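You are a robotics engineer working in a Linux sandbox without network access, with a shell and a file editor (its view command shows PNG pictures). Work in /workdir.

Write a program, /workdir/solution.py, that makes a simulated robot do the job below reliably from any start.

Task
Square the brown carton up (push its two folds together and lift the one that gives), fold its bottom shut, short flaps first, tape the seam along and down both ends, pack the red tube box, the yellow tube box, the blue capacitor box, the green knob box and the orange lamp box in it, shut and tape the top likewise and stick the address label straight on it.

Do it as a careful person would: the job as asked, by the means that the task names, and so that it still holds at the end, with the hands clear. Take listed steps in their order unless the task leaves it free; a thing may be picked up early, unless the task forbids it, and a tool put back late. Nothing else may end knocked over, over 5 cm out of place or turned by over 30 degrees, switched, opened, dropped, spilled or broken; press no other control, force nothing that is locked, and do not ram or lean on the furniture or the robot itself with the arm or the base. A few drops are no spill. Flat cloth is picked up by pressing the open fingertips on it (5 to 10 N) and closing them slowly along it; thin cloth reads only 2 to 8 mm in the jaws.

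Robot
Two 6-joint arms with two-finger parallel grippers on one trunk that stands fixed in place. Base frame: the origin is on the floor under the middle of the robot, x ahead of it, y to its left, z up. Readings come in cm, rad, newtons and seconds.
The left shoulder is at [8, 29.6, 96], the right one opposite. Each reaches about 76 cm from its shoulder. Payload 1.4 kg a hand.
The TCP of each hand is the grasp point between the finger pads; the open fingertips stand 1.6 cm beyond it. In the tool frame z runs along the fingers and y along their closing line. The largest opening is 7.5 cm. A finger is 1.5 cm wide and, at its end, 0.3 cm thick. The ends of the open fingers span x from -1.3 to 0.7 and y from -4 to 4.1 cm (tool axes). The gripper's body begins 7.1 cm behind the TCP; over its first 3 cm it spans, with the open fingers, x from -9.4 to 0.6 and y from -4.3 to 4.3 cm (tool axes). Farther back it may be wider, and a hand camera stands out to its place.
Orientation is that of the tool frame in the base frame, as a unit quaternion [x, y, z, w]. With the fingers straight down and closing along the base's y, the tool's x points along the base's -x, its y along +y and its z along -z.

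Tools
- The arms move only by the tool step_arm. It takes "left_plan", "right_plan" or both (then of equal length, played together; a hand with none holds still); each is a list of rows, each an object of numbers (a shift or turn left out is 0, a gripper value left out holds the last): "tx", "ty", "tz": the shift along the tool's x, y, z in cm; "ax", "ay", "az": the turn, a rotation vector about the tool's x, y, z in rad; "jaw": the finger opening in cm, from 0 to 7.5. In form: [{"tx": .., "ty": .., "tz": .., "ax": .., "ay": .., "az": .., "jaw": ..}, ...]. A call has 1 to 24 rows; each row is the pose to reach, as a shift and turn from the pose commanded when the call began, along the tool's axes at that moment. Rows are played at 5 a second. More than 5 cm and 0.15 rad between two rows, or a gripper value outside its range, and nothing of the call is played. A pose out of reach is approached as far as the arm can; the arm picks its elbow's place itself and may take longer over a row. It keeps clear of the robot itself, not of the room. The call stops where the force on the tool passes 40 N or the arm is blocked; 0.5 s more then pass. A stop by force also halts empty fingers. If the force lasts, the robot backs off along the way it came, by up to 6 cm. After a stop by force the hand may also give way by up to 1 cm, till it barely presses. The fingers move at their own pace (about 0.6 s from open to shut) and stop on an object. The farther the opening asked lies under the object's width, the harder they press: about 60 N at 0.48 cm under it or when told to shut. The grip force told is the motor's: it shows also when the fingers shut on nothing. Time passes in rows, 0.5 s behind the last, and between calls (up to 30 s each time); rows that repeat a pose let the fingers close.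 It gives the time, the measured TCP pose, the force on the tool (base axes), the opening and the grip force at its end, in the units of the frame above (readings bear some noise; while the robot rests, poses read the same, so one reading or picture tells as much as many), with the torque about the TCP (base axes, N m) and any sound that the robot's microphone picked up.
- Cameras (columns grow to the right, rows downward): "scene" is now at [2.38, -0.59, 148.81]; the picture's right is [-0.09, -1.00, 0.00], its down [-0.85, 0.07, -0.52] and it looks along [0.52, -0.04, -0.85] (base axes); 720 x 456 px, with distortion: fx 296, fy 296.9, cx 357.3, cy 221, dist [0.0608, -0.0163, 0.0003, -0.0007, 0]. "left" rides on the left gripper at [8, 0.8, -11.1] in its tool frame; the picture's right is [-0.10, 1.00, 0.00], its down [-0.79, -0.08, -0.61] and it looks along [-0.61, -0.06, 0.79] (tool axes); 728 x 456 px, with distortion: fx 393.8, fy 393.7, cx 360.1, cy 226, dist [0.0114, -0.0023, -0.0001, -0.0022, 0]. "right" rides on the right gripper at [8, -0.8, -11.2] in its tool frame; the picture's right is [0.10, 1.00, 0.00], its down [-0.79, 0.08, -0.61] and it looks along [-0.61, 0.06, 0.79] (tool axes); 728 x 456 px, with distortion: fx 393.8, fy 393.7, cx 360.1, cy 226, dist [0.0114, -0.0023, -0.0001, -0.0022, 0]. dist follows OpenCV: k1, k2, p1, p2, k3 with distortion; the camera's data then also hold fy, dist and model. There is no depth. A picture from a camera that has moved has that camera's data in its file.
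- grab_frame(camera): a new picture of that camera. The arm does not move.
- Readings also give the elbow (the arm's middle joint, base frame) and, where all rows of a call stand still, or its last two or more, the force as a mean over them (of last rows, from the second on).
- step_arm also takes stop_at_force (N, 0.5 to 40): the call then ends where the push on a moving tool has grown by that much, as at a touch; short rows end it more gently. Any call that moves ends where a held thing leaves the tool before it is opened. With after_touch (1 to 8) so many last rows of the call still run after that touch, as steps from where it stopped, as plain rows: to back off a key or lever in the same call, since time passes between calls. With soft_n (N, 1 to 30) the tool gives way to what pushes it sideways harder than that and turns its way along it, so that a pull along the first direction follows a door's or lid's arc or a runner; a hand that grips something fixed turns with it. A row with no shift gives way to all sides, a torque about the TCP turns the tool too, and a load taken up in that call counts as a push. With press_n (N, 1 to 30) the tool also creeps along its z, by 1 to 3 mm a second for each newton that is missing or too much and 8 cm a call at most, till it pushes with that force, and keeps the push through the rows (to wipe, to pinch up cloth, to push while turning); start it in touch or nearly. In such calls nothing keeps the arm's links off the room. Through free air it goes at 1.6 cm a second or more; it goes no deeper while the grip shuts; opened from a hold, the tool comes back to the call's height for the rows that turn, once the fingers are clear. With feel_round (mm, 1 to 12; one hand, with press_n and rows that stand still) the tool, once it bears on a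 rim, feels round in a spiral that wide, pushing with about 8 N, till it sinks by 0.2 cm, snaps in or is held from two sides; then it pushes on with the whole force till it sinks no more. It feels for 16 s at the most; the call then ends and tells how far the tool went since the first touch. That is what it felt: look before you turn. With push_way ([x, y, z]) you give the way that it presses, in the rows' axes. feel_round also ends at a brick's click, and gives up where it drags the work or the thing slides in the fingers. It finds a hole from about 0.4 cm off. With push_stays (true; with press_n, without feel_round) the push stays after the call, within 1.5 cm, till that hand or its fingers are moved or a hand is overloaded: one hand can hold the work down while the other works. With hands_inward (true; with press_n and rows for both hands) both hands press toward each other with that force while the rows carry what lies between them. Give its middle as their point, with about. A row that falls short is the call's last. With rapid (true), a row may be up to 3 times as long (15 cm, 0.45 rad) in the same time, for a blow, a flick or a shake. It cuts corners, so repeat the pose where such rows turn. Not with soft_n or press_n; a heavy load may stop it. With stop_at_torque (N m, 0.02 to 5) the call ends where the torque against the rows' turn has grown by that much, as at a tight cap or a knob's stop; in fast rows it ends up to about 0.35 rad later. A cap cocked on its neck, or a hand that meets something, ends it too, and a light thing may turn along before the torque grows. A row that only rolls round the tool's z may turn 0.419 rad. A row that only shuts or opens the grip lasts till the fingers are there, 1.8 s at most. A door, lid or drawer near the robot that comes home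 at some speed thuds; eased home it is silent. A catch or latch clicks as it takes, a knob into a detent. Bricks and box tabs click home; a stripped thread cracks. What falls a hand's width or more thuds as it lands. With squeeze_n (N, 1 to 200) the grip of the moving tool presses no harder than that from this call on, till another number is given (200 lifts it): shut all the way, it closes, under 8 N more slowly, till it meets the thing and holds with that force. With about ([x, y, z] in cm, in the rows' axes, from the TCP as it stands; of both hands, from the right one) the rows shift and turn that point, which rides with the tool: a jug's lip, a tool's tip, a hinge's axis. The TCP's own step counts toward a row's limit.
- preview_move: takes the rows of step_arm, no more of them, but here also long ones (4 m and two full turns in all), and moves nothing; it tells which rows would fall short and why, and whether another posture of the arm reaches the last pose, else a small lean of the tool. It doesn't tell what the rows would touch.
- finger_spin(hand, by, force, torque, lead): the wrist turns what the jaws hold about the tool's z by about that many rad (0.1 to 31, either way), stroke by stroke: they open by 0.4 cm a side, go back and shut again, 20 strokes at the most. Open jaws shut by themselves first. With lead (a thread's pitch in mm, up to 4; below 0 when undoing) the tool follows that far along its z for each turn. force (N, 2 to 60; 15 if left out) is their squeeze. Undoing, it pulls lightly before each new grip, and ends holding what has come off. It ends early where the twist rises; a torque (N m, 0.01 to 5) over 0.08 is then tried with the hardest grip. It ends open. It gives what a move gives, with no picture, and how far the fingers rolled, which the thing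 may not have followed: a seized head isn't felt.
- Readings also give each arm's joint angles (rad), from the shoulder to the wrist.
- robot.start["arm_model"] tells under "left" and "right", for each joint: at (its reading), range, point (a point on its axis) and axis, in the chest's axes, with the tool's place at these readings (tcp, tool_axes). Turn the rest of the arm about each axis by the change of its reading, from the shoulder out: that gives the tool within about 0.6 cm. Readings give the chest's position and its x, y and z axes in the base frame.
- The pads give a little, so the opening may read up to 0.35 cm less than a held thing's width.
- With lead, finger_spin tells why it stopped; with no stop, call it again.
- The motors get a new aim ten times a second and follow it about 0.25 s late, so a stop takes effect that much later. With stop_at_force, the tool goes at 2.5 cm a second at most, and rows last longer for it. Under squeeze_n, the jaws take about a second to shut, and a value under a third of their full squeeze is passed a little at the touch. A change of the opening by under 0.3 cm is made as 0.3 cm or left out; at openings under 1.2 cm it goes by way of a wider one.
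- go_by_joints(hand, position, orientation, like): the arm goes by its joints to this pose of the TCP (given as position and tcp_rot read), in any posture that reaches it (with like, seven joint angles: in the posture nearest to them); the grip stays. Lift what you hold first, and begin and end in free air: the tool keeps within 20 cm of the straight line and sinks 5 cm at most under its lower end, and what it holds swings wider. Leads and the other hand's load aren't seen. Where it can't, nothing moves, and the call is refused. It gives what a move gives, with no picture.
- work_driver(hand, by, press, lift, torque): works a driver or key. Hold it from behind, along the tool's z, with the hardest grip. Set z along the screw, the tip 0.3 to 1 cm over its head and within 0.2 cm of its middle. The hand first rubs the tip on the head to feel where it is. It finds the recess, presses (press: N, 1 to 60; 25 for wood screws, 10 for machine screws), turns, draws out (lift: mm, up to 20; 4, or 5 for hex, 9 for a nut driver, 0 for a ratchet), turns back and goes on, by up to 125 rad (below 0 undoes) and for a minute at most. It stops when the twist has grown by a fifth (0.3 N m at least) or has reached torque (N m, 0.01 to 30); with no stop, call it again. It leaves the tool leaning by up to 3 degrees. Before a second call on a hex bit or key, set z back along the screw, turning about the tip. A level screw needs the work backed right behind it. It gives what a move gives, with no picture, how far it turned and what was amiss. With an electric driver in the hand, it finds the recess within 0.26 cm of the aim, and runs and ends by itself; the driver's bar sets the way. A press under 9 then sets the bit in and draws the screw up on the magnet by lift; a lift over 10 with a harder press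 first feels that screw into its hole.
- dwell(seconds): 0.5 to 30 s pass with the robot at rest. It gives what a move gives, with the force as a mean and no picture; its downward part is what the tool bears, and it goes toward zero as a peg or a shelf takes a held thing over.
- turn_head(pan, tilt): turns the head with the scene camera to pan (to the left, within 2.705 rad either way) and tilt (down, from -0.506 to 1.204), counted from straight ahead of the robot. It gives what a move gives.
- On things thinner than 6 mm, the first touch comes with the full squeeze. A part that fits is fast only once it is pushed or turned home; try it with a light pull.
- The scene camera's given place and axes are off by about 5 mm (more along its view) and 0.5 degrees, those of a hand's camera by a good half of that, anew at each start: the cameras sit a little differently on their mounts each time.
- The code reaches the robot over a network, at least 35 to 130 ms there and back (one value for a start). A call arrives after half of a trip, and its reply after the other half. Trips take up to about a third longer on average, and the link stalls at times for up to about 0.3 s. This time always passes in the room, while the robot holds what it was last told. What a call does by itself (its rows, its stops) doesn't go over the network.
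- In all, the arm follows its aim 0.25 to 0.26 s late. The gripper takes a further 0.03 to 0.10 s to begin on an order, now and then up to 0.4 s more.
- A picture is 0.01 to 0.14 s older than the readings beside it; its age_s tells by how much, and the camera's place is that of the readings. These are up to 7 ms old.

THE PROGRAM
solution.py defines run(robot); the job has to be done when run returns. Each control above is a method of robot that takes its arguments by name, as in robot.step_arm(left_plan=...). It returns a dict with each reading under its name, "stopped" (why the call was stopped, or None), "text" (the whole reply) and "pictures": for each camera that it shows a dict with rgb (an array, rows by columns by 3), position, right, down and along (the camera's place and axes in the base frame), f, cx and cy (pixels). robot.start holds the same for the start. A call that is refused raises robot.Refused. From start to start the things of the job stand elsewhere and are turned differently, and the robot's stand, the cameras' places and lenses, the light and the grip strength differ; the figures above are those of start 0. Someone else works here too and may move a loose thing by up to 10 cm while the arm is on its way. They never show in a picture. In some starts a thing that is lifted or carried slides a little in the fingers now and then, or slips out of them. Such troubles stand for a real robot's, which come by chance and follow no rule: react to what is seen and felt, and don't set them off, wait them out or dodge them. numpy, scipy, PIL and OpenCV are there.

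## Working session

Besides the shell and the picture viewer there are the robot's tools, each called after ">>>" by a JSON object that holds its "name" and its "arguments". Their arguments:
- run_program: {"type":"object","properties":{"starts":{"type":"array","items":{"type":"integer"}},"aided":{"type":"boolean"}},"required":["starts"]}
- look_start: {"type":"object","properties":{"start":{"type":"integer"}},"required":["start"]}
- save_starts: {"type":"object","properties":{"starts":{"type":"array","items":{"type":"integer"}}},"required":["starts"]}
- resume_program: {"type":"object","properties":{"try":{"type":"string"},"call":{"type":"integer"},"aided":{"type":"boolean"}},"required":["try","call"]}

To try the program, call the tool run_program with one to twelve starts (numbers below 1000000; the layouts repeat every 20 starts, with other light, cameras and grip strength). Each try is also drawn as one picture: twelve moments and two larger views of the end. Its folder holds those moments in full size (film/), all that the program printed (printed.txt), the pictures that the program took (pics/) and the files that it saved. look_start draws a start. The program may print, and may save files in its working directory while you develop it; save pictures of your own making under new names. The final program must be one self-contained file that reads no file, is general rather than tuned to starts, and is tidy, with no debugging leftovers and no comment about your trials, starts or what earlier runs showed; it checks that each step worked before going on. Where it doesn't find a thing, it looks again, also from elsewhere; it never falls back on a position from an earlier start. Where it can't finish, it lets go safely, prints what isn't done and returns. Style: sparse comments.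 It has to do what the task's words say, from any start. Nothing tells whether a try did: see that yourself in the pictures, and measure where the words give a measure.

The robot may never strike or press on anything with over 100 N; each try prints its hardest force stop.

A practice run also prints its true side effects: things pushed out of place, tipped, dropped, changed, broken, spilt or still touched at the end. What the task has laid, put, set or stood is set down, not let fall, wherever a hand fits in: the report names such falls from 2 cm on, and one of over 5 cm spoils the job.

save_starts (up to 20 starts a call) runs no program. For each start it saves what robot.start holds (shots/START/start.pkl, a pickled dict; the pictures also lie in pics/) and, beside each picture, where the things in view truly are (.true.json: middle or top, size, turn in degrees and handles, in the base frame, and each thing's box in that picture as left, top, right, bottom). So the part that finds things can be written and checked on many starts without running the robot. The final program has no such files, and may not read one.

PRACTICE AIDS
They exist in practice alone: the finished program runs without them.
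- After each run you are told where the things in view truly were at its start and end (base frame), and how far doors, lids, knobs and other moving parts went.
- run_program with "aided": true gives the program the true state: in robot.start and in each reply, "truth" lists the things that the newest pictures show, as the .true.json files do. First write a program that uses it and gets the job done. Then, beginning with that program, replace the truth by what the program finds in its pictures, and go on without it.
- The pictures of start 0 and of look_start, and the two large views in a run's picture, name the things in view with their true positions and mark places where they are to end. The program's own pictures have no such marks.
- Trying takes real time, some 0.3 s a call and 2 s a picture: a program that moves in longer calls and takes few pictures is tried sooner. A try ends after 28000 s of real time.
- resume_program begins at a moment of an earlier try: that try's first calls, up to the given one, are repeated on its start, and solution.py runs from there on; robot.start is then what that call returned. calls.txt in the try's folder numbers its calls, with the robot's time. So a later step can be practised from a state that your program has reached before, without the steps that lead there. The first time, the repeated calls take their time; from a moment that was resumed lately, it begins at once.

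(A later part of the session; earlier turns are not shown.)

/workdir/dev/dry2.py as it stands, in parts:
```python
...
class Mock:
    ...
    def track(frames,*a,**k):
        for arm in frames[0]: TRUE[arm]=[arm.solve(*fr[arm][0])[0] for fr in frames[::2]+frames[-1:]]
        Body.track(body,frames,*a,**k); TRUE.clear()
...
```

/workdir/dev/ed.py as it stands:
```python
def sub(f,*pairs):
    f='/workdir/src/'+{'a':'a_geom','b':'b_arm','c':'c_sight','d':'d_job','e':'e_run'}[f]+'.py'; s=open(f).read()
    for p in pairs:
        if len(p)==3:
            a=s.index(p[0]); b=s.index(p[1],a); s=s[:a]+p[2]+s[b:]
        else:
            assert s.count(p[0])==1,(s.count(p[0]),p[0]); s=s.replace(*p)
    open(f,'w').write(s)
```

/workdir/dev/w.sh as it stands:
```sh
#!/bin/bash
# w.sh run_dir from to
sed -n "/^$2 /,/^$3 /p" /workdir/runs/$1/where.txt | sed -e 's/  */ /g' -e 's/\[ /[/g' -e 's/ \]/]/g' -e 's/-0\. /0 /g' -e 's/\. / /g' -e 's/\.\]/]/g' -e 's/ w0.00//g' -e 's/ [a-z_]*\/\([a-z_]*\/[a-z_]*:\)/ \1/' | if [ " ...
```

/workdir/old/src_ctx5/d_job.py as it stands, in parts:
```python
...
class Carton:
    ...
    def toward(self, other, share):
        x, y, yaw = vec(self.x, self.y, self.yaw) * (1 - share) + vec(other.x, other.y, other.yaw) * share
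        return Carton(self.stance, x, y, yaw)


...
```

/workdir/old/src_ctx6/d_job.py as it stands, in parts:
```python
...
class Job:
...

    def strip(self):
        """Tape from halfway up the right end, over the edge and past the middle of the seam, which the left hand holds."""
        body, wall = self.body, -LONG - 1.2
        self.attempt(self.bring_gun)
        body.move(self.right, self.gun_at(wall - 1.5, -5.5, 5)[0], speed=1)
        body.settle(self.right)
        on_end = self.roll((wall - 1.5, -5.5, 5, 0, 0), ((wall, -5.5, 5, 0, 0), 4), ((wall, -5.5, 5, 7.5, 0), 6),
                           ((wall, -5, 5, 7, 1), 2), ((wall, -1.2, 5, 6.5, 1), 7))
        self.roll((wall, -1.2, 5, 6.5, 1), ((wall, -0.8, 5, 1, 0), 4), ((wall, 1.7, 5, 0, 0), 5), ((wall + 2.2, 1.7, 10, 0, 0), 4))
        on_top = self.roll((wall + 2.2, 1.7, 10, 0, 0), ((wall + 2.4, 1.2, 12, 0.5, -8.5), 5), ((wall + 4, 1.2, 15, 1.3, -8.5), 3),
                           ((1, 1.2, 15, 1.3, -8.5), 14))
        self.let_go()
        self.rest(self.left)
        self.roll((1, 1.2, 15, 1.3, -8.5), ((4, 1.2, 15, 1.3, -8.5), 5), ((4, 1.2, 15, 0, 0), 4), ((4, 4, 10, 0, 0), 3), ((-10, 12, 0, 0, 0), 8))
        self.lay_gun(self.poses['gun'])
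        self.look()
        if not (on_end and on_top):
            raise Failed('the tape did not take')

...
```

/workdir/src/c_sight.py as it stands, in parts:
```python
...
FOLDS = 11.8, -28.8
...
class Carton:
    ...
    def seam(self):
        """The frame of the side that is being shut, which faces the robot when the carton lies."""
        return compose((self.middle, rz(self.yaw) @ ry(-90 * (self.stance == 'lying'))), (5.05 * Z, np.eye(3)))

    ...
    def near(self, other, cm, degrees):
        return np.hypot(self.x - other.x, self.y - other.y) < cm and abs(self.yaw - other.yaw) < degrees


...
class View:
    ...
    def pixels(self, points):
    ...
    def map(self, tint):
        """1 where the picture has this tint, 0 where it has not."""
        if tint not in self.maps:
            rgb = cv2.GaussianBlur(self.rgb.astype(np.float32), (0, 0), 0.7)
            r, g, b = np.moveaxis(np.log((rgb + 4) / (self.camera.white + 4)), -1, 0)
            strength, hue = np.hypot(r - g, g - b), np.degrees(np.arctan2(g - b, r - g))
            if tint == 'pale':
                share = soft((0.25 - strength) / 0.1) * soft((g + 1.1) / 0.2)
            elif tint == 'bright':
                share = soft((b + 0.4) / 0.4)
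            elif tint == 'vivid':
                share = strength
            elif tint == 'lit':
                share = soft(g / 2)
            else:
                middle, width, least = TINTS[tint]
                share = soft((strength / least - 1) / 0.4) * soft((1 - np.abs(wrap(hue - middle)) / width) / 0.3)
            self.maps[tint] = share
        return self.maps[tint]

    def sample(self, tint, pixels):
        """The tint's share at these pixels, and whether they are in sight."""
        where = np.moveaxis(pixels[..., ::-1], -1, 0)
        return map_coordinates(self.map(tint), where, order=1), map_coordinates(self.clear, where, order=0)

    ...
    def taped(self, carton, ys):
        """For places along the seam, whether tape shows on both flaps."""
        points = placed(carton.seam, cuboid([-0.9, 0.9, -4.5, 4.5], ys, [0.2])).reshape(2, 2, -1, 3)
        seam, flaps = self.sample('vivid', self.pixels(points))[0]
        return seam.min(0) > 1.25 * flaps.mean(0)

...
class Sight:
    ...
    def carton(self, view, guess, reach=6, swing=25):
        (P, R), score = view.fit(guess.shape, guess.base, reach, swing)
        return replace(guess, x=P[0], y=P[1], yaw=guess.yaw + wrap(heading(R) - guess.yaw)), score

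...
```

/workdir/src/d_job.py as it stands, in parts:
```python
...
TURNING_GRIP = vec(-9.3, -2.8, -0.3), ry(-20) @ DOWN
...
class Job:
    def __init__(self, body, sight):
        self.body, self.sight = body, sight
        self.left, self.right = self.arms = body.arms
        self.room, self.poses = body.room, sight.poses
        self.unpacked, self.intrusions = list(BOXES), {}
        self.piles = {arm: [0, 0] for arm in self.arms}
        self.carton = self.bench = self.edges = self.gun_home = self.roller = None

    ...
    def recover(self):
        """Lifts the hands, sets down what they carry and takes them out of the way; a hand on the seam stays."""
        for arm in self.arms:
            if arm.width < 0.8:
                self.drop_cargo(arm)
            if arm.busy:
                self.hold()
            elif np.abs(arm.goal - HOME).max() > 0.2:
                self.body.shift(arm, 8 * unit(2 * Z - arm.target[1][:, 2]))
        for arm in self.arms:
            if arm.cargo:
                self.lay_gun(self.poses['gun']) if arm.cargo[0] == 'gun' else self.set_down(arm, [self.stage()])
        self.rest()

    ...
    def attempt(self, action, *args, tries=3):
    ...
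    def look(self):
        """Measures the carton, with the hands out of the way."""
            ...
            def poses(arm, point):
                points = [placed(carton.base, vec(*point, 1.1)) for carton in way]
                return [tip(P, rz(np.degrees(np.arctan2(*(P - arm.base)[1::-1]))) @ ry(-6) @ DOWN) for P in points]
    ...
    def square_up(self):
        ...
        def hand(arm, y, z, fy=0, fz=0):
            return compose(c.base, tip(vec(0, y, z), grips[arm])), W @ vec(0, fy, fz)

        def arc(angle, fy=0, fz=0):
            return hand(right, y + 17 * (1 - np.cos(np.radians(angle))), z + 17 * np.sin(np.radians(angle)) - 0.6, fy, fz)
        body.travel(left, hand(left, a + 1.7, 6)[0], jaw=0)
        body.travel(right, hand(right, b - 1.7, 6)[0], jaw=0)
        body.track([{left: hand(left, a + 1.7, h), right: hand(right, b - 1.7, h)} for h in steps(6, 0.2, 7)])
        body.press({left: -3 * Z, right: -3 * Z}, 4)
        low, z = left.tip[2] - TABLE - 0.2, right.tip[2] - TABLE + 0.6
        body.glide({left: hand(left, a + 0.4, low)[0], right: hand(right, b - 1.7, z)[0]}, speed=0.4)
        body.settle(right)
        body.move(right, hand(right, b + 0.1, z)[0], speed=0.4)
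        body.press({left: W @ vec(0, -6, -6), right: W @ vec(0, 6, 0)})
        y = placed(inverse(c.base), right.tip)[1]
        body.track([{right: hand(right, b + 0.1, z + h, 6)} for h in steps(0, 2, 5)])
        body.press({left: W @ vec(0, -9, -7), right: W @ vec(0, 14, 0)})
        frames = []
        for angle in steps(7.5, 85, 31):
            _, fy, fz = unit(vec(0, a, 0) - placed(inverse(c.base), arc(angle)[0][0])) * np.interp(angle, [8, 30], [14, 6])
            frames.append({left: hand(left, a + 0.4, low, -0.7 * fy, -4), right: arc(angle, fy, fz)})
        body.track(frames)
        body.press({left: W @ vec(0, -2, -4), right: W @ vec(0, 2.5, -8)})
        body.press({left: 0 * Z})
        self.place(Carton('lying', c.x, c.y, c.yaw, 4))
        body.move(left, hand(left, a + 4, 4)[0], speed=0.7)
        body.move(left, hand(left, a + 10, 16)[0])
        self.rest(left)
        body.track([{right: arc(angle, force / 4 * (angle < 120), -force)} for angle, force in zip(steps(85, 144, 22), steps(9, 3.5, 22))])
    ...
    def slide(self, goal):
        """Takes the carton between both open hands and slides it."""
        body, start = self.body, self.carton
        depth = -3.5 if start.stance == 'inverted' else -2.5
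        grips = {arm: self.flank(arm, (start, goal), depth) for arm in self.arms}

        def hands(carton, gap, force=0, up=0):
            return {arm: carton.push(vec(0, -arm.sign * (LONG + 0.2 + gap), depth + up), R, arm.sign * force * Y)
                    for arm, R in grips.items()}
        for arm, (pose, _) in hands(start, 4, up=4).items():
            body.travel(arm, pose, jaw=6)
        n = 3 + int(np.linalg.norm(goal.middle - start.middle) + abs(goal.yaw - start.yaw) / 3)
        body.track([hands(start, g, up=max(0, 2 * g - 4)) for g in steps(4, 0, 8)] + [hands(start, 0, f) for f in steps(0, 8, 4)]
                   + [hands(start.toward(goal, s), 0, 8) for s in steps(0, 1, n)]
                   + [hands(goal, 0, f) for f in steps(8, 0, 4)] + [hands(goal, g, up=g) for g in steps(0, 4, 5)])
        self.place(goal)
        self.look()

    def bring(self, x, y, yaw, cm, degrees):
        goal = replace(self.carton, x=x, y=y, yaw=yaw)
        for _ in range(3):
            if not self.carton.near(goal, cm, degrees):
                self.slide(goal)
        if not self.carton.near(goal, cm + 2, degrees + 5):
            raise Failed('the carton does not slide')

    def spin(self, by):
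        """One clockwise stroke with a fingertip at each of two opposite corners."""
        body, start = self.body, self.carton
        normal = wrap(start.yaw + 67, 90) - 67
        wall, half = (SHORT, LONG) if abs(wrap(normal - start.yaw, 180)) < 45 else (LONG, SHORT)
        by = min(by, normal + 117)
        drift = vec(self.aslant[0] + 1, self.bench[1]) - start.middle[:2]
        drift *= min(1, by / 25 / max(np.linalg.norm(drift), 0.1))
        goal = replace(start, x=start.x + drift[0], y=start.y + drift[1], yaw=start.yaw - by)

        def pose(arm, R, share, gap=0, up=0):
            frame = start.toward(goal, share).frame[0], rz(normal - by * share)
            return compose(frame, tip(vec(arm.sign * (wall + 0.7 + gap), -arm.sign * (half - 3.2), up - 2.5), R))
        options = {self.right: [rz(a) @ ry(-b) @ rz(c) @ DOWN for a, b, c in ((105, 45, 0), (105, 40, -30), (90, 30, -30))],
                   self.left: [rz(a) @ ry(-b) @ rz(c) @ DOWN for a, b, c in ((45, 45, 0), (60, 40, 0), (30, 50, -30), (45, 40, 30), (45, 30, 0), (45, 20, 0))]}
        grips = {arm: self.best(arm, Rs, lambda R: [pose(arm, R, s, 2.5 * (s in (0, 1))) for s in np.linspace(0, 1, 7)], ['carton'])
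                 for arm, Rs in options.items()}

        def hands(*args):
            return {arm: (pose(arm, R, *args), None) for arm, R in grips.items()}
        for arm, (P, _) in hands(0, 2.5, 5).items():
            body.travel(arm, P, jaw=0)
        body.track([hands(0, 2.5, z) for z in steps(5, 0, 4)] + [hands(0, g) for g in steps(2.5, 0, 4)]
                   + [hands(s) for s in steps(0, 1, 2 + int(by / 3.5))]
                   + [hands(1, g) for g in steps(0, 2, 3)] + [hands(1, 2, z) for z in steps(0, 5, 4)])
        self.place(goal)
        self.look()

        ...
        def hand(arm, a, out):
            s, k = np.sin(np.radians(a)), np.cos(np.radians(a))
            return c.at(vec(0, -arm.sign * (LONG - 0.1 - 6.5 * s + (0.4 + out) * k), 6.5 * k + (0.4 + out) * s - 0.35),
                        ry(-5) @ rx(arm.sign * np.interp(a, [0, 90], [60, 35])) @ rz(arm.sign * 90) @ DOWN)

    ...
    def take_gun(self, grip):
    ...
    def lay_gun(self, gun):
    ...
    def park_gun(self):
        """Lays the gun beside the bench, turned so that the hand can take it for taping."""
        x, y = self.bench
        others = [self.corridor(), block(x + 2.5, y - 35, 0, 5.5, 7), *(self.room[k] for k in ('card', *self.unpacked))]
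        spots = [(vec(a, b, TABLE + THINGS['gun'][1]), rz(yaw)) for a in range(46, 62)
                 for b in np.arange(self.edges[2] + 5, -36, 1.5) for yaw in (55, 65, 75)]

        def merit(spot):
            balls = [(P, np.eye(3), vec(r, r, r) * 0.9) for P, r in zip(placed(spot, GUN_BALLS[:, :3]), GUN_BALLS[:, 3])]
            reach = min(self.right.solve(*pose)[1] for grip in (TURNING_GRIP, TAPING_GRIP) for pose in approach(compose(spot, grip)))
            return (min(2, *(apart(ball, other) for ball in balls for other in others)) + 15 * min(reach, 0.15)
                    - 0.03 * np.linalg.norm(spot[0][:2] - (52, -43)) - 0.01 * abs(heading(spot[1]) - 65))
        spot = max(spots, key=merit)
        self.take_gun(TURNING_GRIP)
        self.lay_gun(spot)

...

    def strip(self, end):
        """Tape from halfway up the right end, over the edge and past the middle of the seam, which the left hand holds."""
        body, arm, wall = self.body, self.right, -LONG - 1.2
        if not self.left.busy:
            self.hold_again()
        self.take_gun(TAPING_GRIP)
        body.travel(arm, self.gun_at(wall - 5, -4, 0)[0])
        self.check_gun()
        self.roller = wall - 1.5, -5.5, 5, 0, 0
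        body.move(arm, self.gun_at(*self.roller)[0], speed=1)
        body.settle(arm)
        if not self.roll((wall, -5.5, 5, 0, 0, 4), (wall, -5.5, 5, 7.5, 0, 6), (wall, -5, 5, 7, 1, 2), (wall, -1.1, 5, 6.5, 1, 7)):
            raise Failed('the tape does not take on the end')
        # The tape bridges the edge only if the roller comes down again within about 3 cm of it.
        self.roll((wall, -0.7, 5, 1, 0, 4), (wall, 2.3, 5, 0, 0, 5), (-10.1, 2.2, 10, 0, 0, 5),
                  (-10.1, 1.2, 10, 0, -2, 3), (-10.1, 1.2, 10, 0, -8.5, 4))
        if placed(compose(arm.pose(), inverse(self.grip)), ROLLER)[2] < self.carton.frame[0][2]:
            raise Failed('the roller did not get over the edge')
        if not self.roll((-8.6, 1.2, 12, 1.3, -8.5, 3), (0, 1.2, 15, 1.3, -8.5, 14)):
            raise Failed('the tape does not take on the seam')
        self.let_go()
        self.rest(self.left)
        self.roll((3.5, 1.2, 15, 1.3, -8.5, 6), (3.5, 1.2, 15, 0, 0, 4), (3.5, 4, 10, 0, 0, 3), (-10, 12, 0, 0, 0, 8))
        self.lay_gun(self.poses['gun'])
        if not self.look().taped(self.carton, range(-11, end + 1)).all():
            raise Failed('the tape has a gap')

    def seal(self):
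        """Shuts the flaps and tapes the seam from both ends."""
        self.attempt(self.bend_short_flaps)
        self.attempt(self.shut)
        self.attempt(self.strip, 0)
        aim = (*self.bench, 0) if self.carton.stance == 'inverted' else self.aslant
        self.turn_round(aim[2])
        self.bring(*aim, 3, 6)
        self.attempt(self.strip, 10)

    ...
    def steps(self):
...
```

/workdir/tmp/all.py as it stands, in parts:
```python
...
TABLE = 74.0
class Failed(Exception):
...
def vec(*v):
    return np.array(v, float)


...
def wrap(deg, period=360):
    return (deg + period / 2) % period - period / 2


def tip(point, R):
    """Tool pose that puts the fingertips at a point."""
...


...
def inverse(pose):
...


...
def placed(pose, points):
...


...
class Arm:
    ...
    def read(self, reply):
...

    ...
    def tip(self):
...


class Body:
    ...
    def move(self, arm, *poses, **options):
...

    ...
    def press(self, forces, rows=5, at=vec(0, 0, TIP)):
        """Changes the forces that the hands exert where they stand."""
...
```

```bash
cd /workdir && dev/w.sh 064_start11 187 199 | sed 's/ square_up:1[0-9]*//; s/ w0.0[0-9]//g'; echo; dev/w.sh 064_start11 215 226 | sed 's/ square_up:1[0-9]*//; s/ w0.0[0-9]//g'; echo; grep "carton flat" runs/064_start3/log.txt | tail -3 | cut -c1-120; dev/w.sh 064_start3 166 177| sed 's/ square_up:1[0-9]*//; s/ w0.0[0-9]//g'; cat runs/011_start10/log.txt | cut -c1-160 | tail -22
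```

```text
187 432 L [40.9 13.3 74.2] e[0 -0.1 0] f[1 1 2] R [40.1 -30.5 74.2] e[-0.1 0.1 0] f[0 1 4]
188 433 L [41 13.3 74.1] e[0.1 -0.1 -0.1] f[1 2 6] R [40.2 -30.6 73.8] e[0 0 -0.4] f[0 0 4]
189 435 L [41 13.2 74.2] e[0.2 1.1 0.2] f[-7 8 9] R [39.8 -30.4 74.2] e[-0.5 0.2 -0.2] f[5 -2 -5]
190 436 L [41 13.3 74.2] e[0.1 1.2 0.2] f[-8 8 8] R [40.8 -30.8 74.5] e[0.5 -0.2 0.1] f[0 0 -3]
191 436 L [41 13.2 74.2] e[0.1 1.1 0.2] f[-8 8 8] R [40.3 -30.6 74.5] e[0 0 0.1] f[6 -2 -4]
192 438 L [41 13.2 74.2] e[0.2 1.1 0.2] f[-6 8 9] R [40.3 -28.9 74.5] e[0 -0.1 0.1] f[6 -5 -4]
193 440 L [40.9 13.2 74.2] e[0.1 1.1 0.2] f[-6 13 14] R [40.2 -27.4 75.1] e[-0.2 1.4 0.7] f[4 -6 -4]
194 441 L [40.9 13.2 74.2] e[0.1 1.1 0.2] f[-6 14 14] R [39.5 -26.5 77.7] e[-0.8 2.3 1.3] f[-1 0 -4]
195 443 L [40.9 13 74.2] e[0 0.9 0.3] f[-3 15 13] R [38.8 -23.8 79.5] e[-1.5 5 3.1] f[0 -1 -3]
196 448 L [41.1 10.9 74.1] e[0.2 -1.2 0.2] f[-4 1 6] R [39.9 -15.9 89.6] e[-0.6 -4 -1.2] f[1 -1 -4]
197 451 L [41.1 10.9 74.1] e[0.2 -1.2 0.2] f[-6 0 6] R [39.9 -11.1 90.5] e[-0.6 0.8 -0.3] f[-7 -2 -1]
198 452 L [41.2 11 74.1] e[0.3 -1.1 0.2] f[-7 0 6] R [40.3 -12.2 89] e[-0.2 -0.3 -1.8] f[-4 -1 0]
199 454 L [41.2 11 74.1] e[0.3 -1.1 0.2] f[-5 -1 3] R [40.4 -12.3 88.9] e[-0.1 -0.4 -1.9] f[-3 0 1]

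215 503 L [41.3 11.6 74.2] e[0.5 0.5 0.3] f[-6 5 4] R [40.2 -31.4 74.3] e[-0.3 0.2 -0.1] f[6 -2 -4]
216 504 L [41.2 11.5 74.2] e[0.4 0.4 0.2] f[-7 4 5] R [40.8 -31.8 74.5] e[0.4 -0.2 0] f[0 0 -4]
217 505 L [41.2 11.5 74.1] e[0.4 0.4 0.2] f[-8 4 4] R [40.2 -31.6 74.5] e[-0.2 0 0] f[6 -2 -4]
218 507 L [41.3 11.5 74.1] e[0.5 0.4 0.2] f[-7 4 5] R [40.5 -29.9 74.5] e[0 -0.1 0] f[5 -5 -3]
219 508 L [41.2 11.5 74.1] e[0.4 0.4 0.2] f[-4 9 10] R [40.3 -29.1 74.6] e[-0.2 0.7 0.2] f[5 -8 -3]
220 510 L [41.2 11.5 74.1] e[0.4 0.4 0.2] f[-3 11 11] R [40.1 -28.9 76.8] e[-0.4 0.9 0.4] f[-1 -4 -6]
221 512 L [41.1 11.4 74.2] e[0.3 0.3 0.2] f[-7 12 12] R [39.8 -28.5 77.2] e[-0.7 1.3 0.7] f[0 -11 0]
222 517 L [41.2 11.5 74.1] e[0.4 0.4 0.2] f[-6 8 9] R [40.9 -17.9 90.4] e[0.3 -4.4 -0.4] f[0 -4 0]
223 519 L [41.2 11.5 74.1] e[0.4 0.4 0.2] f[-5 8 10] R [41.1 -12.7 91.5] e[0.5 0.8 0.8] f[0 -3 -1]
224 521 L [41.2 11.6 74.1] e[0.4 0.5 0.2] f[-4 6 9] R [41.1 -13 91.3] e[0.5 0.5 0.5] f[0 -2 4]
225 522 L [41.2 11.5 74.2] e[0.4 0.4 0.2] f[-5 5 6] R [41.1 -13 91.3] e[0.5 0.5 0.5] f[0 -1 4]
226 525 L [40.9 14.6 78] e[0 -0.1 -0] f[-1 -2 -4] R [41.1 -13 91.4] e[0.5 0.6 0.6] f[1 -2 3]

#160   carton flat 0 [40.8 -0.7 -0.1] moved [-0.2 -0.7 -0.1] 0.80  rbf=-0
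#161   carton flat 0 [40.8 -0.8  0.4] moved [ 0.  -0.1  0.5] 0.79  rbf=-0 rw=2
#187   carton flat 0 [42.2  2.   0.7] moved [1.5 2.8 0.3] 0.38 err [0.2 0.2 2.7] z 74.2 tilt 0 bbf=0 btf=0 bw=101 lbf=0 
166 377 L [40.7 12.6 74] e[-0.1 -0.2 -0.2] f[0 2 5] R [41 -31.3 74] e[0 0 -0.2] f[1 1 5]
167 378 L [41.1 12.1 74] e[0.3 0.6 0.2] f[-6 7 7] R [40.6 -31.1 74.3] e[-0.4 0.2 -0.2] f[6 -2 -4]
168 379 L [41.1 12 74] e[0.4 0.6 0.2] f[-5 7 7] R [41.3 -31.5 74.6] e[0.3 -0.2 0] f[1 0 -4]
169 380 L [41.1 12 74] e[0.4 0.6 0.2] f[-4 7 9] R [40.8 -31.5 74.5] e[-0.2 -0.2 -0.1] f[5 -2 -4]
170 382 L [41.1 12.1 74] e[0.4 0.7 0.2] f[-4 7 8] R [40.9 -29.8 74.4] e[-0.1 -0.3 -0.2] f[6 -5 -4]
171 383 L [41 11.9 74] e[0.3 0.5 0.2] f[-4 11 12] R [40.6 -28.7 74.7] e[-0.4 0.8 0.1] f[6 -6 -5]
172 385 L [41.1 11.9 74] e[0.3 0.5 0.2] f[-4 11 12] R [40.5 -28.6 76.7] e[-0.5 0.9 0.1] f[0 -3 -5]
173 386 L [41 11.8 74] e[0.3 0.4 0.2] f[-6 14 14] R [40.3 -28.3 77] e[-0.7 1.2 0.4] f[2 -10 -5]
174 392 L [41.1 12 74] e[0.4 0.5 0.2] f[-6 10 11] R [41.1 -17.9 90.2] e[0.3 -4.8 -0.8] f[1 -5 1]
175 394 L [41.1 12 74] e[0.3 0.6 0.2] f[-5 8 11] R [41.2 -12.4 91.5] e[0.3 0.7 0.6] f[0 -3 -1]
176 395 L [41.1 12.1 73.9] e[0.4 0.6 0.1] f[-5 8 11] R [41.3 -12.7 91.3] e[0.4 0.5 0.4] f[1 -1 4]
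177 397 L [41.1 12 74] e[0.4 0.6 0.2] f[-6 6 8] R [41.3 -12.7 91.3] e[0.4 0.5 0.4] f[1 -1 4]
    CARTON ([47.2, 1.4, 74.2], -90.0, 0) bbf=0.0 btf=0.0 bw=178.0 fbf=0.0 lbf=0.0 ltf=0.0 lw=2.0
SNAP clear call 13
#18  L tip [47.  14.9 75.4] err [-0.2 -0.  -0.1] [0. 1. 0.] f [ 9.  0. -2.] w 0.00
#18  R tip [ 47.1 -29.2  75.5] err [-0.1 -0.1 -0. ] [-0.  1. -1.] f [ 7. -2. -2.] w 0.00
#19 down L tip [47.3 14.7 75. ] err [ 0.1 -0.2  0.5] [-0. -0.  0.] f [ 0. -0.  4.] w 0.00
#20 down L tip [47.3 14.8 74.3] err [ 0.1 -0.1  0.8] [-1. -0.  0.] f [-1.  1.  4.] w 0.00
#21 down R tip [ 47.  -29.3  74.3] err [-0.2 -0.2 -0.2] [-1.  1. -1.] f [-3.  1.  3.] w 0.00
#22 down R tip [ 47.1 -29.2  74. ] err [-0.1 -0.1  0.5] [-0.  1. -1.] f [-4.  1.  6.] w 0.00
#23  L tip [47.6 13.8 74.4] err [0.4 0.2 0.4] [ 0. -1.  0.] f [-3.  1. -1.] w 0.00
#26  R tip [ 47.4 -29.1  74.6] err [ 0.2 -0.  -0. ] [ 0. -1.  1.] f [ 9. -3. -4.] w 0.00
#27  L tip [47.7 13.5 74.5] err [ 0.5 -0.1  0.5] [ 0. -1.  0.] f [-2.  1. -0.] w 0.00
#27  R tip [ 47.5 -27.7  74.7] err [ 0.3 -0.1  0.1] [ 0. -1. -0.] f [ 8. -5. -4.] w 0.00
    CARTON ([47.2, 1.8, 74.2], -90.0, 0) btf=0.0 bw=178.0 fbf=0.0 lbf=0.0 ltf=0.0 lw=2.0 rbf=-0.0 rw=2.0
#30 6N L tip [47.6 13.5 74.4] err [ 0.4 -0.1  0.5] [ 1. -1.  0.] f [0. 5. 2.] w 0.00
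#30 6N R tip [ 47.4 -27.3  74.7] err [0.2 0.3 0.1] [ 1. -1. -0.] f [  8. -10.  -3.] w 0.00
#31  L tip [47.6 13.5 74.5] err [ 0.4 -0.1  0.5] [ 1. -1.  0.] f [1. 7. 3.] w 0.00
#31  R tip [ 47.3 -27.2  76.7] err [0.1 0.4 0.1] [ 1.  0. -0.] f [-0. -5. -5.] w 0.00
    CARTON ([47.2, 1.9, 74.7], -90.0, 3) bw=178.0 fbf=0.0 ftf=0.0 lbf=0.0 ltf=0.0 lw=2.0 rbf=-0.0 rw=2.0
#34 12N L tip [47.5 13.3 74.5] err [ 0.3 -0.3  0.5] [ 0. -1.  0.] f [ 0. 12.  3.] w 0.00
#34 12N R tip [ 47.3 -26.9  77.1] err [0.1 0.7 0.5] [ 1.  0. -0.] f [ -0. -11.  -4.] w 0.00
    CARTON ([47.3, 1.8, 74.2], -90.0, 0) btf=0.0 bw=170.4 fbf=0.0 lbf=0.0 ltf=0.0 lw=9.6 rbf=-0.0 rw=9.6
    CARTON ([47.2, 2.0, 74.2], -89.0, 0) bw=178.0 fbf=0.0 lbf=0.0 ltf=0.0 lw=2.0 rbf=-0.0 rw=2.0
```

```bash
cd /workdir && sed -n '/#.* shut/,/strip/p' runs/064_start11/log.txt | cut -c1-150 | sed -e 's/  */ /g'; grep -E "slide:" runs/064_start11/where.txt | cut -d' ' -f1 | tr '\n' ' '; echo; dev/w.sh 064_start11 272 281 | sed 's/ [a-z/]*:1[0-9]*//; s/ w[0-9.]*//g'; sed -n '/#.* shut/,/strip/p' runs/064_start3/log.txt | cut -c1-150 | sed -e 's/  */ /g'; grep -E "slide:" runs/064_start3/where.txt | cut -d' ' -f1 | tr '\n' ' '
```

```text
#266 t=673 shut
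#266 t=673 slide
#278 carton inverted 2 [42.2 -2. 19.9] moved [2.7 1. 0.9] 0.76 err [0. 0.5 0.9] z 92.1 tilt 90 bbf=0 bw=91 fbf=0 lbf=71 lw=89 rbf=72 rtf=-0 rw=89
#278 t=713 slide
#287 carton inverted 2 [42. -1.9 21. ] moved [2.5 1.1 2. ] 0.67 err [0.2 0.3 0. ] z 92.1 tilt 90 bbf=0 bw=92 fbf=0 lbf=71 lw=88 rbf=72 rtf=-0 rw=88
#287 t=748 slide
#296 carton inverted 2 [42.2 -1.8 21.6] moved [2.7 1.2 2.6] 0.65 err [0. 0.3 0.6] z 92.1 tilt 90 bbf=0 bw=92 fbf=0 lbf=71 lw=88 rbf=72 rtf=-0 rw=88
#329 carton inverted 0 [42.1 -1.7 20.7] moved [-0.1 0. -0.9] 0.72 err [ 0. 0.5 -0.3] z 92.1 tilt 90 bbf=90 bw=92 fbf=90 ftf=2 lbf=90 ltf=0 lw=88
#329 t=870 strip
267 268 269 270 271 272 273 274 279 280 281 282 283 288 289 290 291 292 
272 691 L [41.2 16.1 93.1] e[0 0 -0] f[-6 0 -2] R [39.5 -16.5 92.7] e[-0.6 0.2 -0.4] f[-1 2 1]
273 696 L [35.5 8.5 89.6] e[1.3 -4 -3.5] f[6 9 0] R [43.7 -14.6 89.3] e[-1.1 3.9 -3.9] f[-6 -7 -1]
274 699 L [34.1 12.4 93.4] e[-0.1 -0.1 0.3] f[-1 -1 -5] R [44.8 -18.5 93.2] e[-0.1 0 0.1] f[-11 3 -1]
275 704 look/rest:844 L [36.3 30.2 119.8] e[-0.6 -0.1 0.6] f[0 -1 -5] R [44.8 -18.6 93.3] e[0 -0.1 0.1] f[-10 3 -1]
276 709 look/rest:844 L [36.2 30.4 120] e[-0.6 0.1 0.7] f[1 -1 -4] R [42.2 -24.9 105.6] e[3.3 4.8 -9.6] f[4 -2 5]
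277 713 look/rest:844 L [36.2 30.4 120.1] e[-0.6 0.1 0.8] f[-1 -1 -4] R [38.4 -29.9 115.9] e[-0.5 -0.2 0.8] f[0 -3 5]
278 713 look/shoot:699 L [36.2 30.4 120.1] e[-0.6 0.1 0.8] f[-1 -1 -4] R [38.4 -29.9 115.9] e[-0.5 -0.2 0.8] f[0 -3 5]
279 718 L [36.1 13.8 92.6] e[-0.6 0.3 -0.5] f[0 2 4] R [38.5 -30 115.8] e[-0.4 -0.3 0.6] f[1 -3 4]
280 724 L [36 13.6 92.6] e[-0.6 0.2 -0.5] f[1 0 3] R [44.9 -21.4 101.9] e[-3 -4 8.8] f[-7 1 -4]
281 728 L [35.9 13.6 92.6] e[-0.7 0.2 -0.6] f[1 2 3] R [49.1 -17.2 92.6] e[1.3 0.1 -0.5] f[-14 4 -3]
#218 t=544 shut
#218 t=544 slide
#230 carton inverted 2 [39.5 -2.6 21.3] moved [-0. 0.4 2.3] 0.64 err [ 0.2 0.1 -0.7] z 92.1 tilt 90 bbf=0 bw=92 fbf=0 lbf=71 lw=88 rbf=71 rtf=-0
#262 carton inverted 0 [39.5 -2.6 21.6] moved [ 0. -0.1 0.3] 0.66 err [ 0.3 0.1 -0.4] z 92.1 tilt 90 bbf=90 bw=92 fbf=90 ftf=4 lbf=90 ltf=1 lw=88
#262 t=666 strip
219 220 221 222 223 224 225 226 
```

```bash
cd /workdir && python3 - <<'E'
exec(open('dev/ed.py').read())
sub('c',("""            elif tint == 'vivid':
                share = strength
""","""            elif tint == 'warm':
                share = r - g
"""),
("""        seam, flaps = self.sample('vivid', self.pixels(points))[0]
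        return seam.min(0) > 1.25 * flaps.mean(0)""","""        seam, flaps = self.sample('warm', self.pixels(points))[0]
        return seam.min(0) > flaps.mean(0) + 0.03"""))
sub('d',
("""        low, z = left.tip[2] - TABLE - 0.2, right.tip[2] - TABLE + 0.6
""","""        low, z = left.tip[2] - TABLE - 0.2, right.tip[2] - TABLE + 0.45
"""),
("""        body.move(right, hand(right, b + 0.1, z)[0], speed=0.4)
        body.press({left: W @ vec(0, -6, -6), right: W @ vec(0, 6, 0)})
        y = placed(inverse(c.base), right.tip)[1]
        body.track([{right: hand(right, b + 0.1, z + h, 6)} for h in steps(0, 2, 5)])
        body.press({left: W @ vec(0, -9, -7), right: W @ vec(0, 14, 0)})
""","""        a = placed(inverse(c.base), left.tip)[1]
        y = a - FOLDS[0] + b
        body.move(right, hand(right, y + 0.2, z)[0], speed=0.4)
        body.press({left: W @ vec(0, -5, -6), right: W @ vec(0, 6, -0.7)})
        body.track([{right: hand(right, y + 0.2, z + h, 6)} for h in steps(0, 2, 5)])
        body.press({left: W @ vec(0, -9, -7), right: W @ vec(0, 14, 0)})
        if placed(inverse(c.base), right.tip)[1] > y + 2.5:
            raise Failed('the fingertip slipped off the fold')
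        body.track([{left: hand(left, a, low, -9, -7)}])
"""),
("hand(left, a + 0.4, low, -0.7 * fy, -4)","hand(left, a, low, -0.7 * fy, -4)"),
("depth = -3.5 if start.stance == 'inverted' else -2.5","depth = -7 if start.stance == 'inverted' else -2.5"),
("""        for _ in range(3):
            if not self.carton.near(goal, cm, degrees):
                self.slide(goal)
""","""        for share in (1, 1.5):
            if not self.carton.near(goal, cm, degrees):
                self.slide(self.carton.toward(goal, share))
"""),
("normal = wrap(start.yaw + 67, 90) - 67","normal = wrap(start.yaw + 65, 90) - 65"),
("by = min(by, normal + 117)","by = min(by, normal + 118)"),
("self.roller = wall - 1.5, -5.5, 5, 0, 0","self.roller = wall - 1.5, -4.8, 5, 0, 0"),
("(wall, -5.5, 5, 0, 0, 4), (wall, -5.5, 5, 7.5, 0, 6), (wall, -5, 5, 7, 1, 2), (wall, -1.1, 5, 6.5, 1, 7)","(wall, -4.8, 5, 0, 0, 4), (wall, -4.8, 5, 7.5, 0, 6), (wall, -1.5, 5, 6.5, 0.7, 8)"),
("(wall, -0.7, 5, 1, 0, 4), (wall, 2.3","(wall, -1, 5, 1, 0, 4), (wall, 2.3"),
("""        self.lay_gun(self.poses['gun'])
        if not self.look().taped(self.carton, range(-11, end + 1)).all():""","""        self.lay_gun(self.gun_spot)
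        if not self.look().taped(self.carton, range(-11, 1)).all():"""),
("def strip(self, end):","def strip(self):"),("self.attempt(self.strip, 0)","self.attempt(self.strip)"),("self.attempt(self.strip, 10)","self.attempt(self.strip)"),
("""        spot = max(spots, key=merit)
        self.take_gun(TURNING_GRIP)
        self.lay_gun(spot)""","""        self.gun_spot = max(spots, key=merit)
        self.take_gun(TURNING_GRIP)
        self.lay_gun(self.gun_spot)"""),
("self.lay_gun(self.poses['gun']) if arm","self.lay_gun(self.gun_spot) if arm"),
("self.gun_home = self.roller = None","self.gun_home = self.gun_spot = self.roller = None"),
)
E
sed -n '/def square_up/,/def flank/p' src/d_job.py | sed -n 12,36p; cat dev/dry2.py; cat runs/064_start0/log.txt | cut -c1-170 | sed -e 's/  */ /g' | head -50
```

```text
            return hand(right, y + 17 * (1 - np.cos(np.radians(angle))), z + 17 * np.sin(np.radians(angle)) - 0.6, fy, fz)
        body.travel(left, hand(left, a + 1.7, 6)[0], jaw=0)
        body.travel(right, hand(right, b - 1.7, 6)[0], jaw=0)
        body.track([{left: hand(left, a + 1.7, h), right: hand(right, b - 1.7, h)} for h in steps(6, 0.2, 7)])
        body.press({left: -3 * Z, right: -3 * Z}, 4)
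        low, z = left.tip[2] - TABLE - 0.2, right.tip[2] - TABLE + 0.45
        body.glide({left: hand(left, a + 0.4, low)[0], right: hand(right, b - 1.7, z)[0]}, speed=0.4)
        body.settle(right)
        a = placed(inverse(c.base), left.tip)[1]
        y = a - FOLDS[0] + b
        body.move(right, hand(right, y + 0.2, z)[0], speed=0.4)
        body.press({left: W @ vec(0, -5, -6), right: W @ vec(0, 6, -0.7)})
        body.track([{right: hand(right, y + 0.2, z + h, 6)} for h in steps(0, 2, 5)])
        body.press({left: W @ vec(0, -9, -7), right: W @ vec(0, 14, 0)})
        if placed(inverse(c.base), right.tip)[1] > y + 2.5:
            raise Failed('the fingertip slipped off the fold')
        body.track([{left: hand(left, a, low, -9, -7)}])
        frames = []
        for angle in steps(7.5, 85, 31):
            _, fy, fz = unit(vec(0, a, 0) - placed(inverse(c.base), arc(angle)[0][0])) * np.interp(angle, [8, 30], [14, 6])
            frames.append({left: hand(left, a, low, -0.7 * fy, -4), right: arc(angle, fy, fz)})
        body.track(frames)
        body.press({left: W @ vec(0, -2, -4), right: W @ vec(0, 2.5, -8)})
        body.press({left: 0 * Z})
        self.place(Carton('lying', c.x, c.y, c.yaw, 4))
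"""offline dry run of the whole job on layouts: python3 dev/dry2.py 0 8 ..."""
import os,sys,traceback,pickle,time,glob
src=''.join(open(f).read() for f in sorted(glob.glob('/workdir/src/[a-e]_*.py')))
open('/workdir/tmp/all.py','w').write(src); exec(compile(src,'/workdir/tmp/all.py','exec'))
np.set_printoptions(precision=1,suppress=True,linewidth=170)
LAY=pickle.load(open('/workdir/tmp/lay0.pkl','rb'))
FIX={8:((54,-23,3),(-20,-5)),15:((59,-24,1),(-15,-5)),12:(None,(-5,-5)),1:((64,-13,-3),(-10,-5))}
NM={'red':'red tube box','yellow':'yellow tube box','blue':'blue capacitor box','green':'green knob box','orange':'orange lamp box'}
SEEN=set()
def layout(s):
    card,sh,T=LAY[s]; c,h=FIX.get(s,(None,None))
    if c: card=vec(c[0],c[1],74),rz(c[2])
    if h: sh=vec(*h,0)
    P={'card':card,'table':(vec(63.2,-2.3,74)+sh,rz(0)),'gun':(vec(57,-41.6,76.9)+sh,rz(10)),'paper':(vec(74,38.8,74)+sh,rz(0))}
    for k,n in {**NM,'label':'address label','carton':'brown carton'}.items(): P[k]=np.array(T[n]['centre']),rz(T[n]['yaw']+90)
    return P
SKIP=('drive','track','glide','move','shift','travel','joints','<listcomp>','<dictcomp>','<genexpr>','<lambda>','press','jaws','fold','roll','attempt','rest')
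def where():
    st=[x for x in traceback.extract_stack() if x.filename.endswith('all.py') and x.name not in SKIP]
    return '%s/%s:%d'%(st[-2].name[:7] if len(st)>1 else '',st[-1].name,st[-1].lineno)
class Mock:
    Refused=RuntimeError
    def __getattr__(s,k): return lambda **kw:s.start
def one(s,verbose):
    P=layout(s); worst={}; near={}; rows=[0]; ev=[]
    robot=Mock(); robot.start=pickle.load(open(f'/workdir/shots/{s}/start.pkl','rb')); body=Body(robot); body.note=lambda r:r
    def drive(aims,jaws=None,**o):
        b=body; rows[0]+=max(map(len,aims.values())); b.heard+='rip'; f=where()
        for a,w in (jaws or {}).items():
            a.width=w
            if 'squeeze_n' in o: a.width=2.1 if 'take_gun' in f else BOXES[last[0]][1]-.1 if '/pick' in f else 0
        for a,qs in aims.items():
            if np.abs(qs[-1]-a.aim).max()<1e-9 and not jaws: continue
            room=b.room; o_=b.left if a is b.right else b.right
            loaded=a.load is not None and np.any(a.load[0]); off=qs[-1]-a.goal
            pts=[q-off*(k/len(qs) if loaded else 0) for k,q in enumerate(qs)][::2]+[a.goal] if not loaded else [a.goal]
            pts=TRUE.pop(a,pts)
            for name in [k for k in room if k not in('carton','far','low') and not (k==last[0] and f.split('/')[1][:5] in('reach','pick:','take_','strok','stick'))]+['arm']:
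                b.room={name:room[name]} if name!='arm' else {'far':(np.ones(3)*999,np.eye(3),np.ones(3))}
                if name!='arm': o_.balls=lambda q:(np.full((1,3),999.),np.ones(1))
                c=b.gauge(a); o_.__dict__.pop('balls',None)
                d=c(a.goal) if name=='arm' and len(aims)>1 else min(map(c,pts))
                if d<(0.5 if name!='table' else -3 if len(a.held) else -0.6):
                    k=(f,a.side[0],name); near[k]=min(d,near.get(k,9))
            b.room=room
        for a in aims: a.q=a.goal.copy(); a.aim=aims[a][-1]
    TRUE={}
    def track(frames,*a,**k):
        for arm in frames[0]: TRUE[arm]=[arm.solve(*fr[arm][0])[0] for fr in frames[::2]+frames[-1:]]
        Body.track(body,frames,*a,**k); TRUE.clear()
    body.drive=drive; body.track=track; body.wait=body.settle=lambda *a,**k:None
    for arm in body.arms:
        def joints(P,R,arm=arm):
            q,room=arm.solve(P,R)
            if room<0.04:
                k=(arm.side[0],where()); j=np.argmin(np.minimum(q-LIMITS[:,0],LIMITS[:,1]-q))+1
                if k not in worst or room<worst[k][0]: worst[k]=(room,j,P.round())
            return Arm.joints(arm,P,R)
        arm.joints=joints
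    sight=Sight(body); last=[None]
    class V:
        def fit(s,shape,pose,*a): return pose,1
    def spot(name,views,reach=None): sight.poses.setdefault(name,P[name]); last[0]=name; return True
    sight.shoot=lambda arm=None:V(); sight.calibrate=lambda:[]; sight.spot=spot; sight.measure=lambda n,v,r:(sight.poses[n],1)
    sight.flat_carton=lambda v:Carton('flat',*P['carton'][0][:2],heading(P['carton'][1])); sight.carton=lambda v,g,*a:(g,1); sight.gun_grip=lambda a,g:g
    job=Job(body,sight); t0=time.time()
    def stroke(ways,force):
        Job.stroke(job,ways,force)
        if len(ways)==1:
            way=list(ways.values())[0]; n=min(job.unpacked,key=lambda n:np.linalg.norm((job.poses[n][0]-way[0][0])[:2])); job.poses[n]=(job.poses[n][0]+way[-1][0]-way[0][0],job.poses[n][1])
    job.stroke=stroke
    def look():
        if job.carton.stance=='lying' and not moved: moved.append(1); job.place(replace(job.carton,y=job.carton.y+4,x=job.carton.x+1))
        return Job.look(job)
    job.look=look; moved=[]
    for n in ('put_aside','draw_out','lay_gun'):
        def w(*a,n=n):
            r=getattr(Job,n)(job,*a); k='gun' if n=='lay_gun' else a[0] if n=='put_aside' else a[1]; e='%s%s(%.0f,%.0f,%.0f)'%('DRAW ' if n=='draw_out' else '',k[:3],*job.poses[k][0][:2],heading(job.poses[k][1]))
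            if e not in ev: ev.append(e)
        setattr(job,n,w)
    job.attempt=lambda f,*a,**k:f(*a); err=''
    try:
        for what,step in job.steps():
            step()
            if what.startswith('square'): ev.append('sq %.1f'%job.carton.x)
    except Exception as e: err=' | '.join('%s:%d'%(x.name,x.lineno) for x in traceback.extract_tb(e.__traceback__)[1:])+' '+repr(e)
    print('==',s,'bench',np.array(job.bench),' '.join(ev),'rows',rows[0],'%.0fs'%(time.time()-t0),err and 'ERR '+err)
    lim=0.5 if verbose else 0
    o=['IK %s %s %.0f q%d'%(*k,np.degrees(v[0]),v[1]) for k,v in worst.items() if verbose or v[0]<-0.03]+['%s %s %s %.1f'%(k[0],k[1],k[2],v) for k,v in near.items() if v<lim]
    o=[x for x in o if x not in SEEN]; SEEN.update(o)
    if o: print('    '+'; '.join(o))
    return job
if __name__=='__main__':
    for s in sys.argv[1:]:
        if s!='-v': one(int(s),'-v' in sys.argv)
#44 t=118 park_gun
#48 gun right [ 56.9 -41.8 9.5] 0.63 err [-0.1 -0.2 0. -0.5] tilt 0
#60 t=161 square_up
#60 t=161 put_aside yellow
#68 yellow left [ 38.2 37.4 -90.1] 1.00 err [-0.1 0.3 0. -0.1] tilt 0
#83 t=207 put_aside orange
#90 orange right [ 32.7 -35.5 -94.7] 0.89 err [-0.2 -0.5 0. -0.7] tilt 0
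#104 t=245 put_aside green
#109 green left [51.9 28.8 9. ] 0.95 err [-0.3 0. 0. -0. ] tilt 0
#123 t=279 put_aside red
#127 red left [ 38.9 17.5 -83.2] 0.75 err [-0. -0.4 0. 0.8] tilt 0
#143 carton flat 0 [46.8 -2.5 24.4] moved [0. 0. 0.] 0.81 err [0.1 0. 0.4] z 74.2 tilt 0 
#143 t=315 stroke 8
#157 carton flat 0 [39.9 0.4 3. ] moved [-1.1 0.4 3. ] 0.82 err [-0. 0.1 1. ] z 74.2 tilt 0 
#158 carton flat 0 [39.9 0.4 3. ] moved [0. 0. 0.] 0.83 err [-0. 0.1 1. ] z 74.2 tilt 0 
#158 t=358 put_aside blue
#158 t=358 draw_out blue
#159 t=360 stroke 6
#166 t=378 search blue
#169 t=388 draw_out blue
#170 t=390 stroke 6
#177 t=409 search blue
#180 blue scene [68.6 7. 25.7] 0.51 err [ 1.3 -0.8 -0.7 -59.3] tilt 90
#180 t=420 draw_out blue
#181 t=422 stroke 6
#188 t=440 search blue
#196 blue left [68.8 11.1 23.4] 0.46 err [ 5.6 0.3 -0.7 -18.6] tilt 90
#198 blue left [71.9 14.9 28.2] 0.78 err [ 8.7 4.1 -0.7 -13.8] tilt 90
#200 blue left [69.3 13.4 25.8] 0.82 err [ 6.1 2.6 -0.7 -16.2] tilt 90
#202 blue left [82.1 15.2 19.2] 0.58 err [ 18.9 4.3 -0.7 -59.8] tilt 90
#202 PRINT Trying again: the left hand cannot reach [72. 12. 80.]
#202 t=468 recover
#205 t=479 put_aside blue
#205 t=479 draw_out blue
#206 t=484 stroke 6
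#206 PRINT Trying again: the left hand cannot reach [81. 16. 83.]
#206 t=484 recover
#206 t=484 put_aside blue
#206 t=484 draw_out blue
#207 t=485 stroke 6
#207 PRINT Trying again: the left hand cannot reach [81. 16. 83.]
#207 t=485 recover
#207 t=485 square_up
#208 carton flat 0 [39.9 0.4 3.1] moved [0. 0. 0.1] 0.82 
#208 t=485 stroke 8
#220 carton flat 0 [40.9 -0.2 -1.8] moved [-0.1 -0.2 -1.8] 0.80 
#221 carton flat 0 [40.9 -0.2 -1.8] moved [0. 0. 0.] 0.80 
#221 t=515 put_aside blue
#221 t=515 draw_out blue
#222 t=517 stroke 6
```

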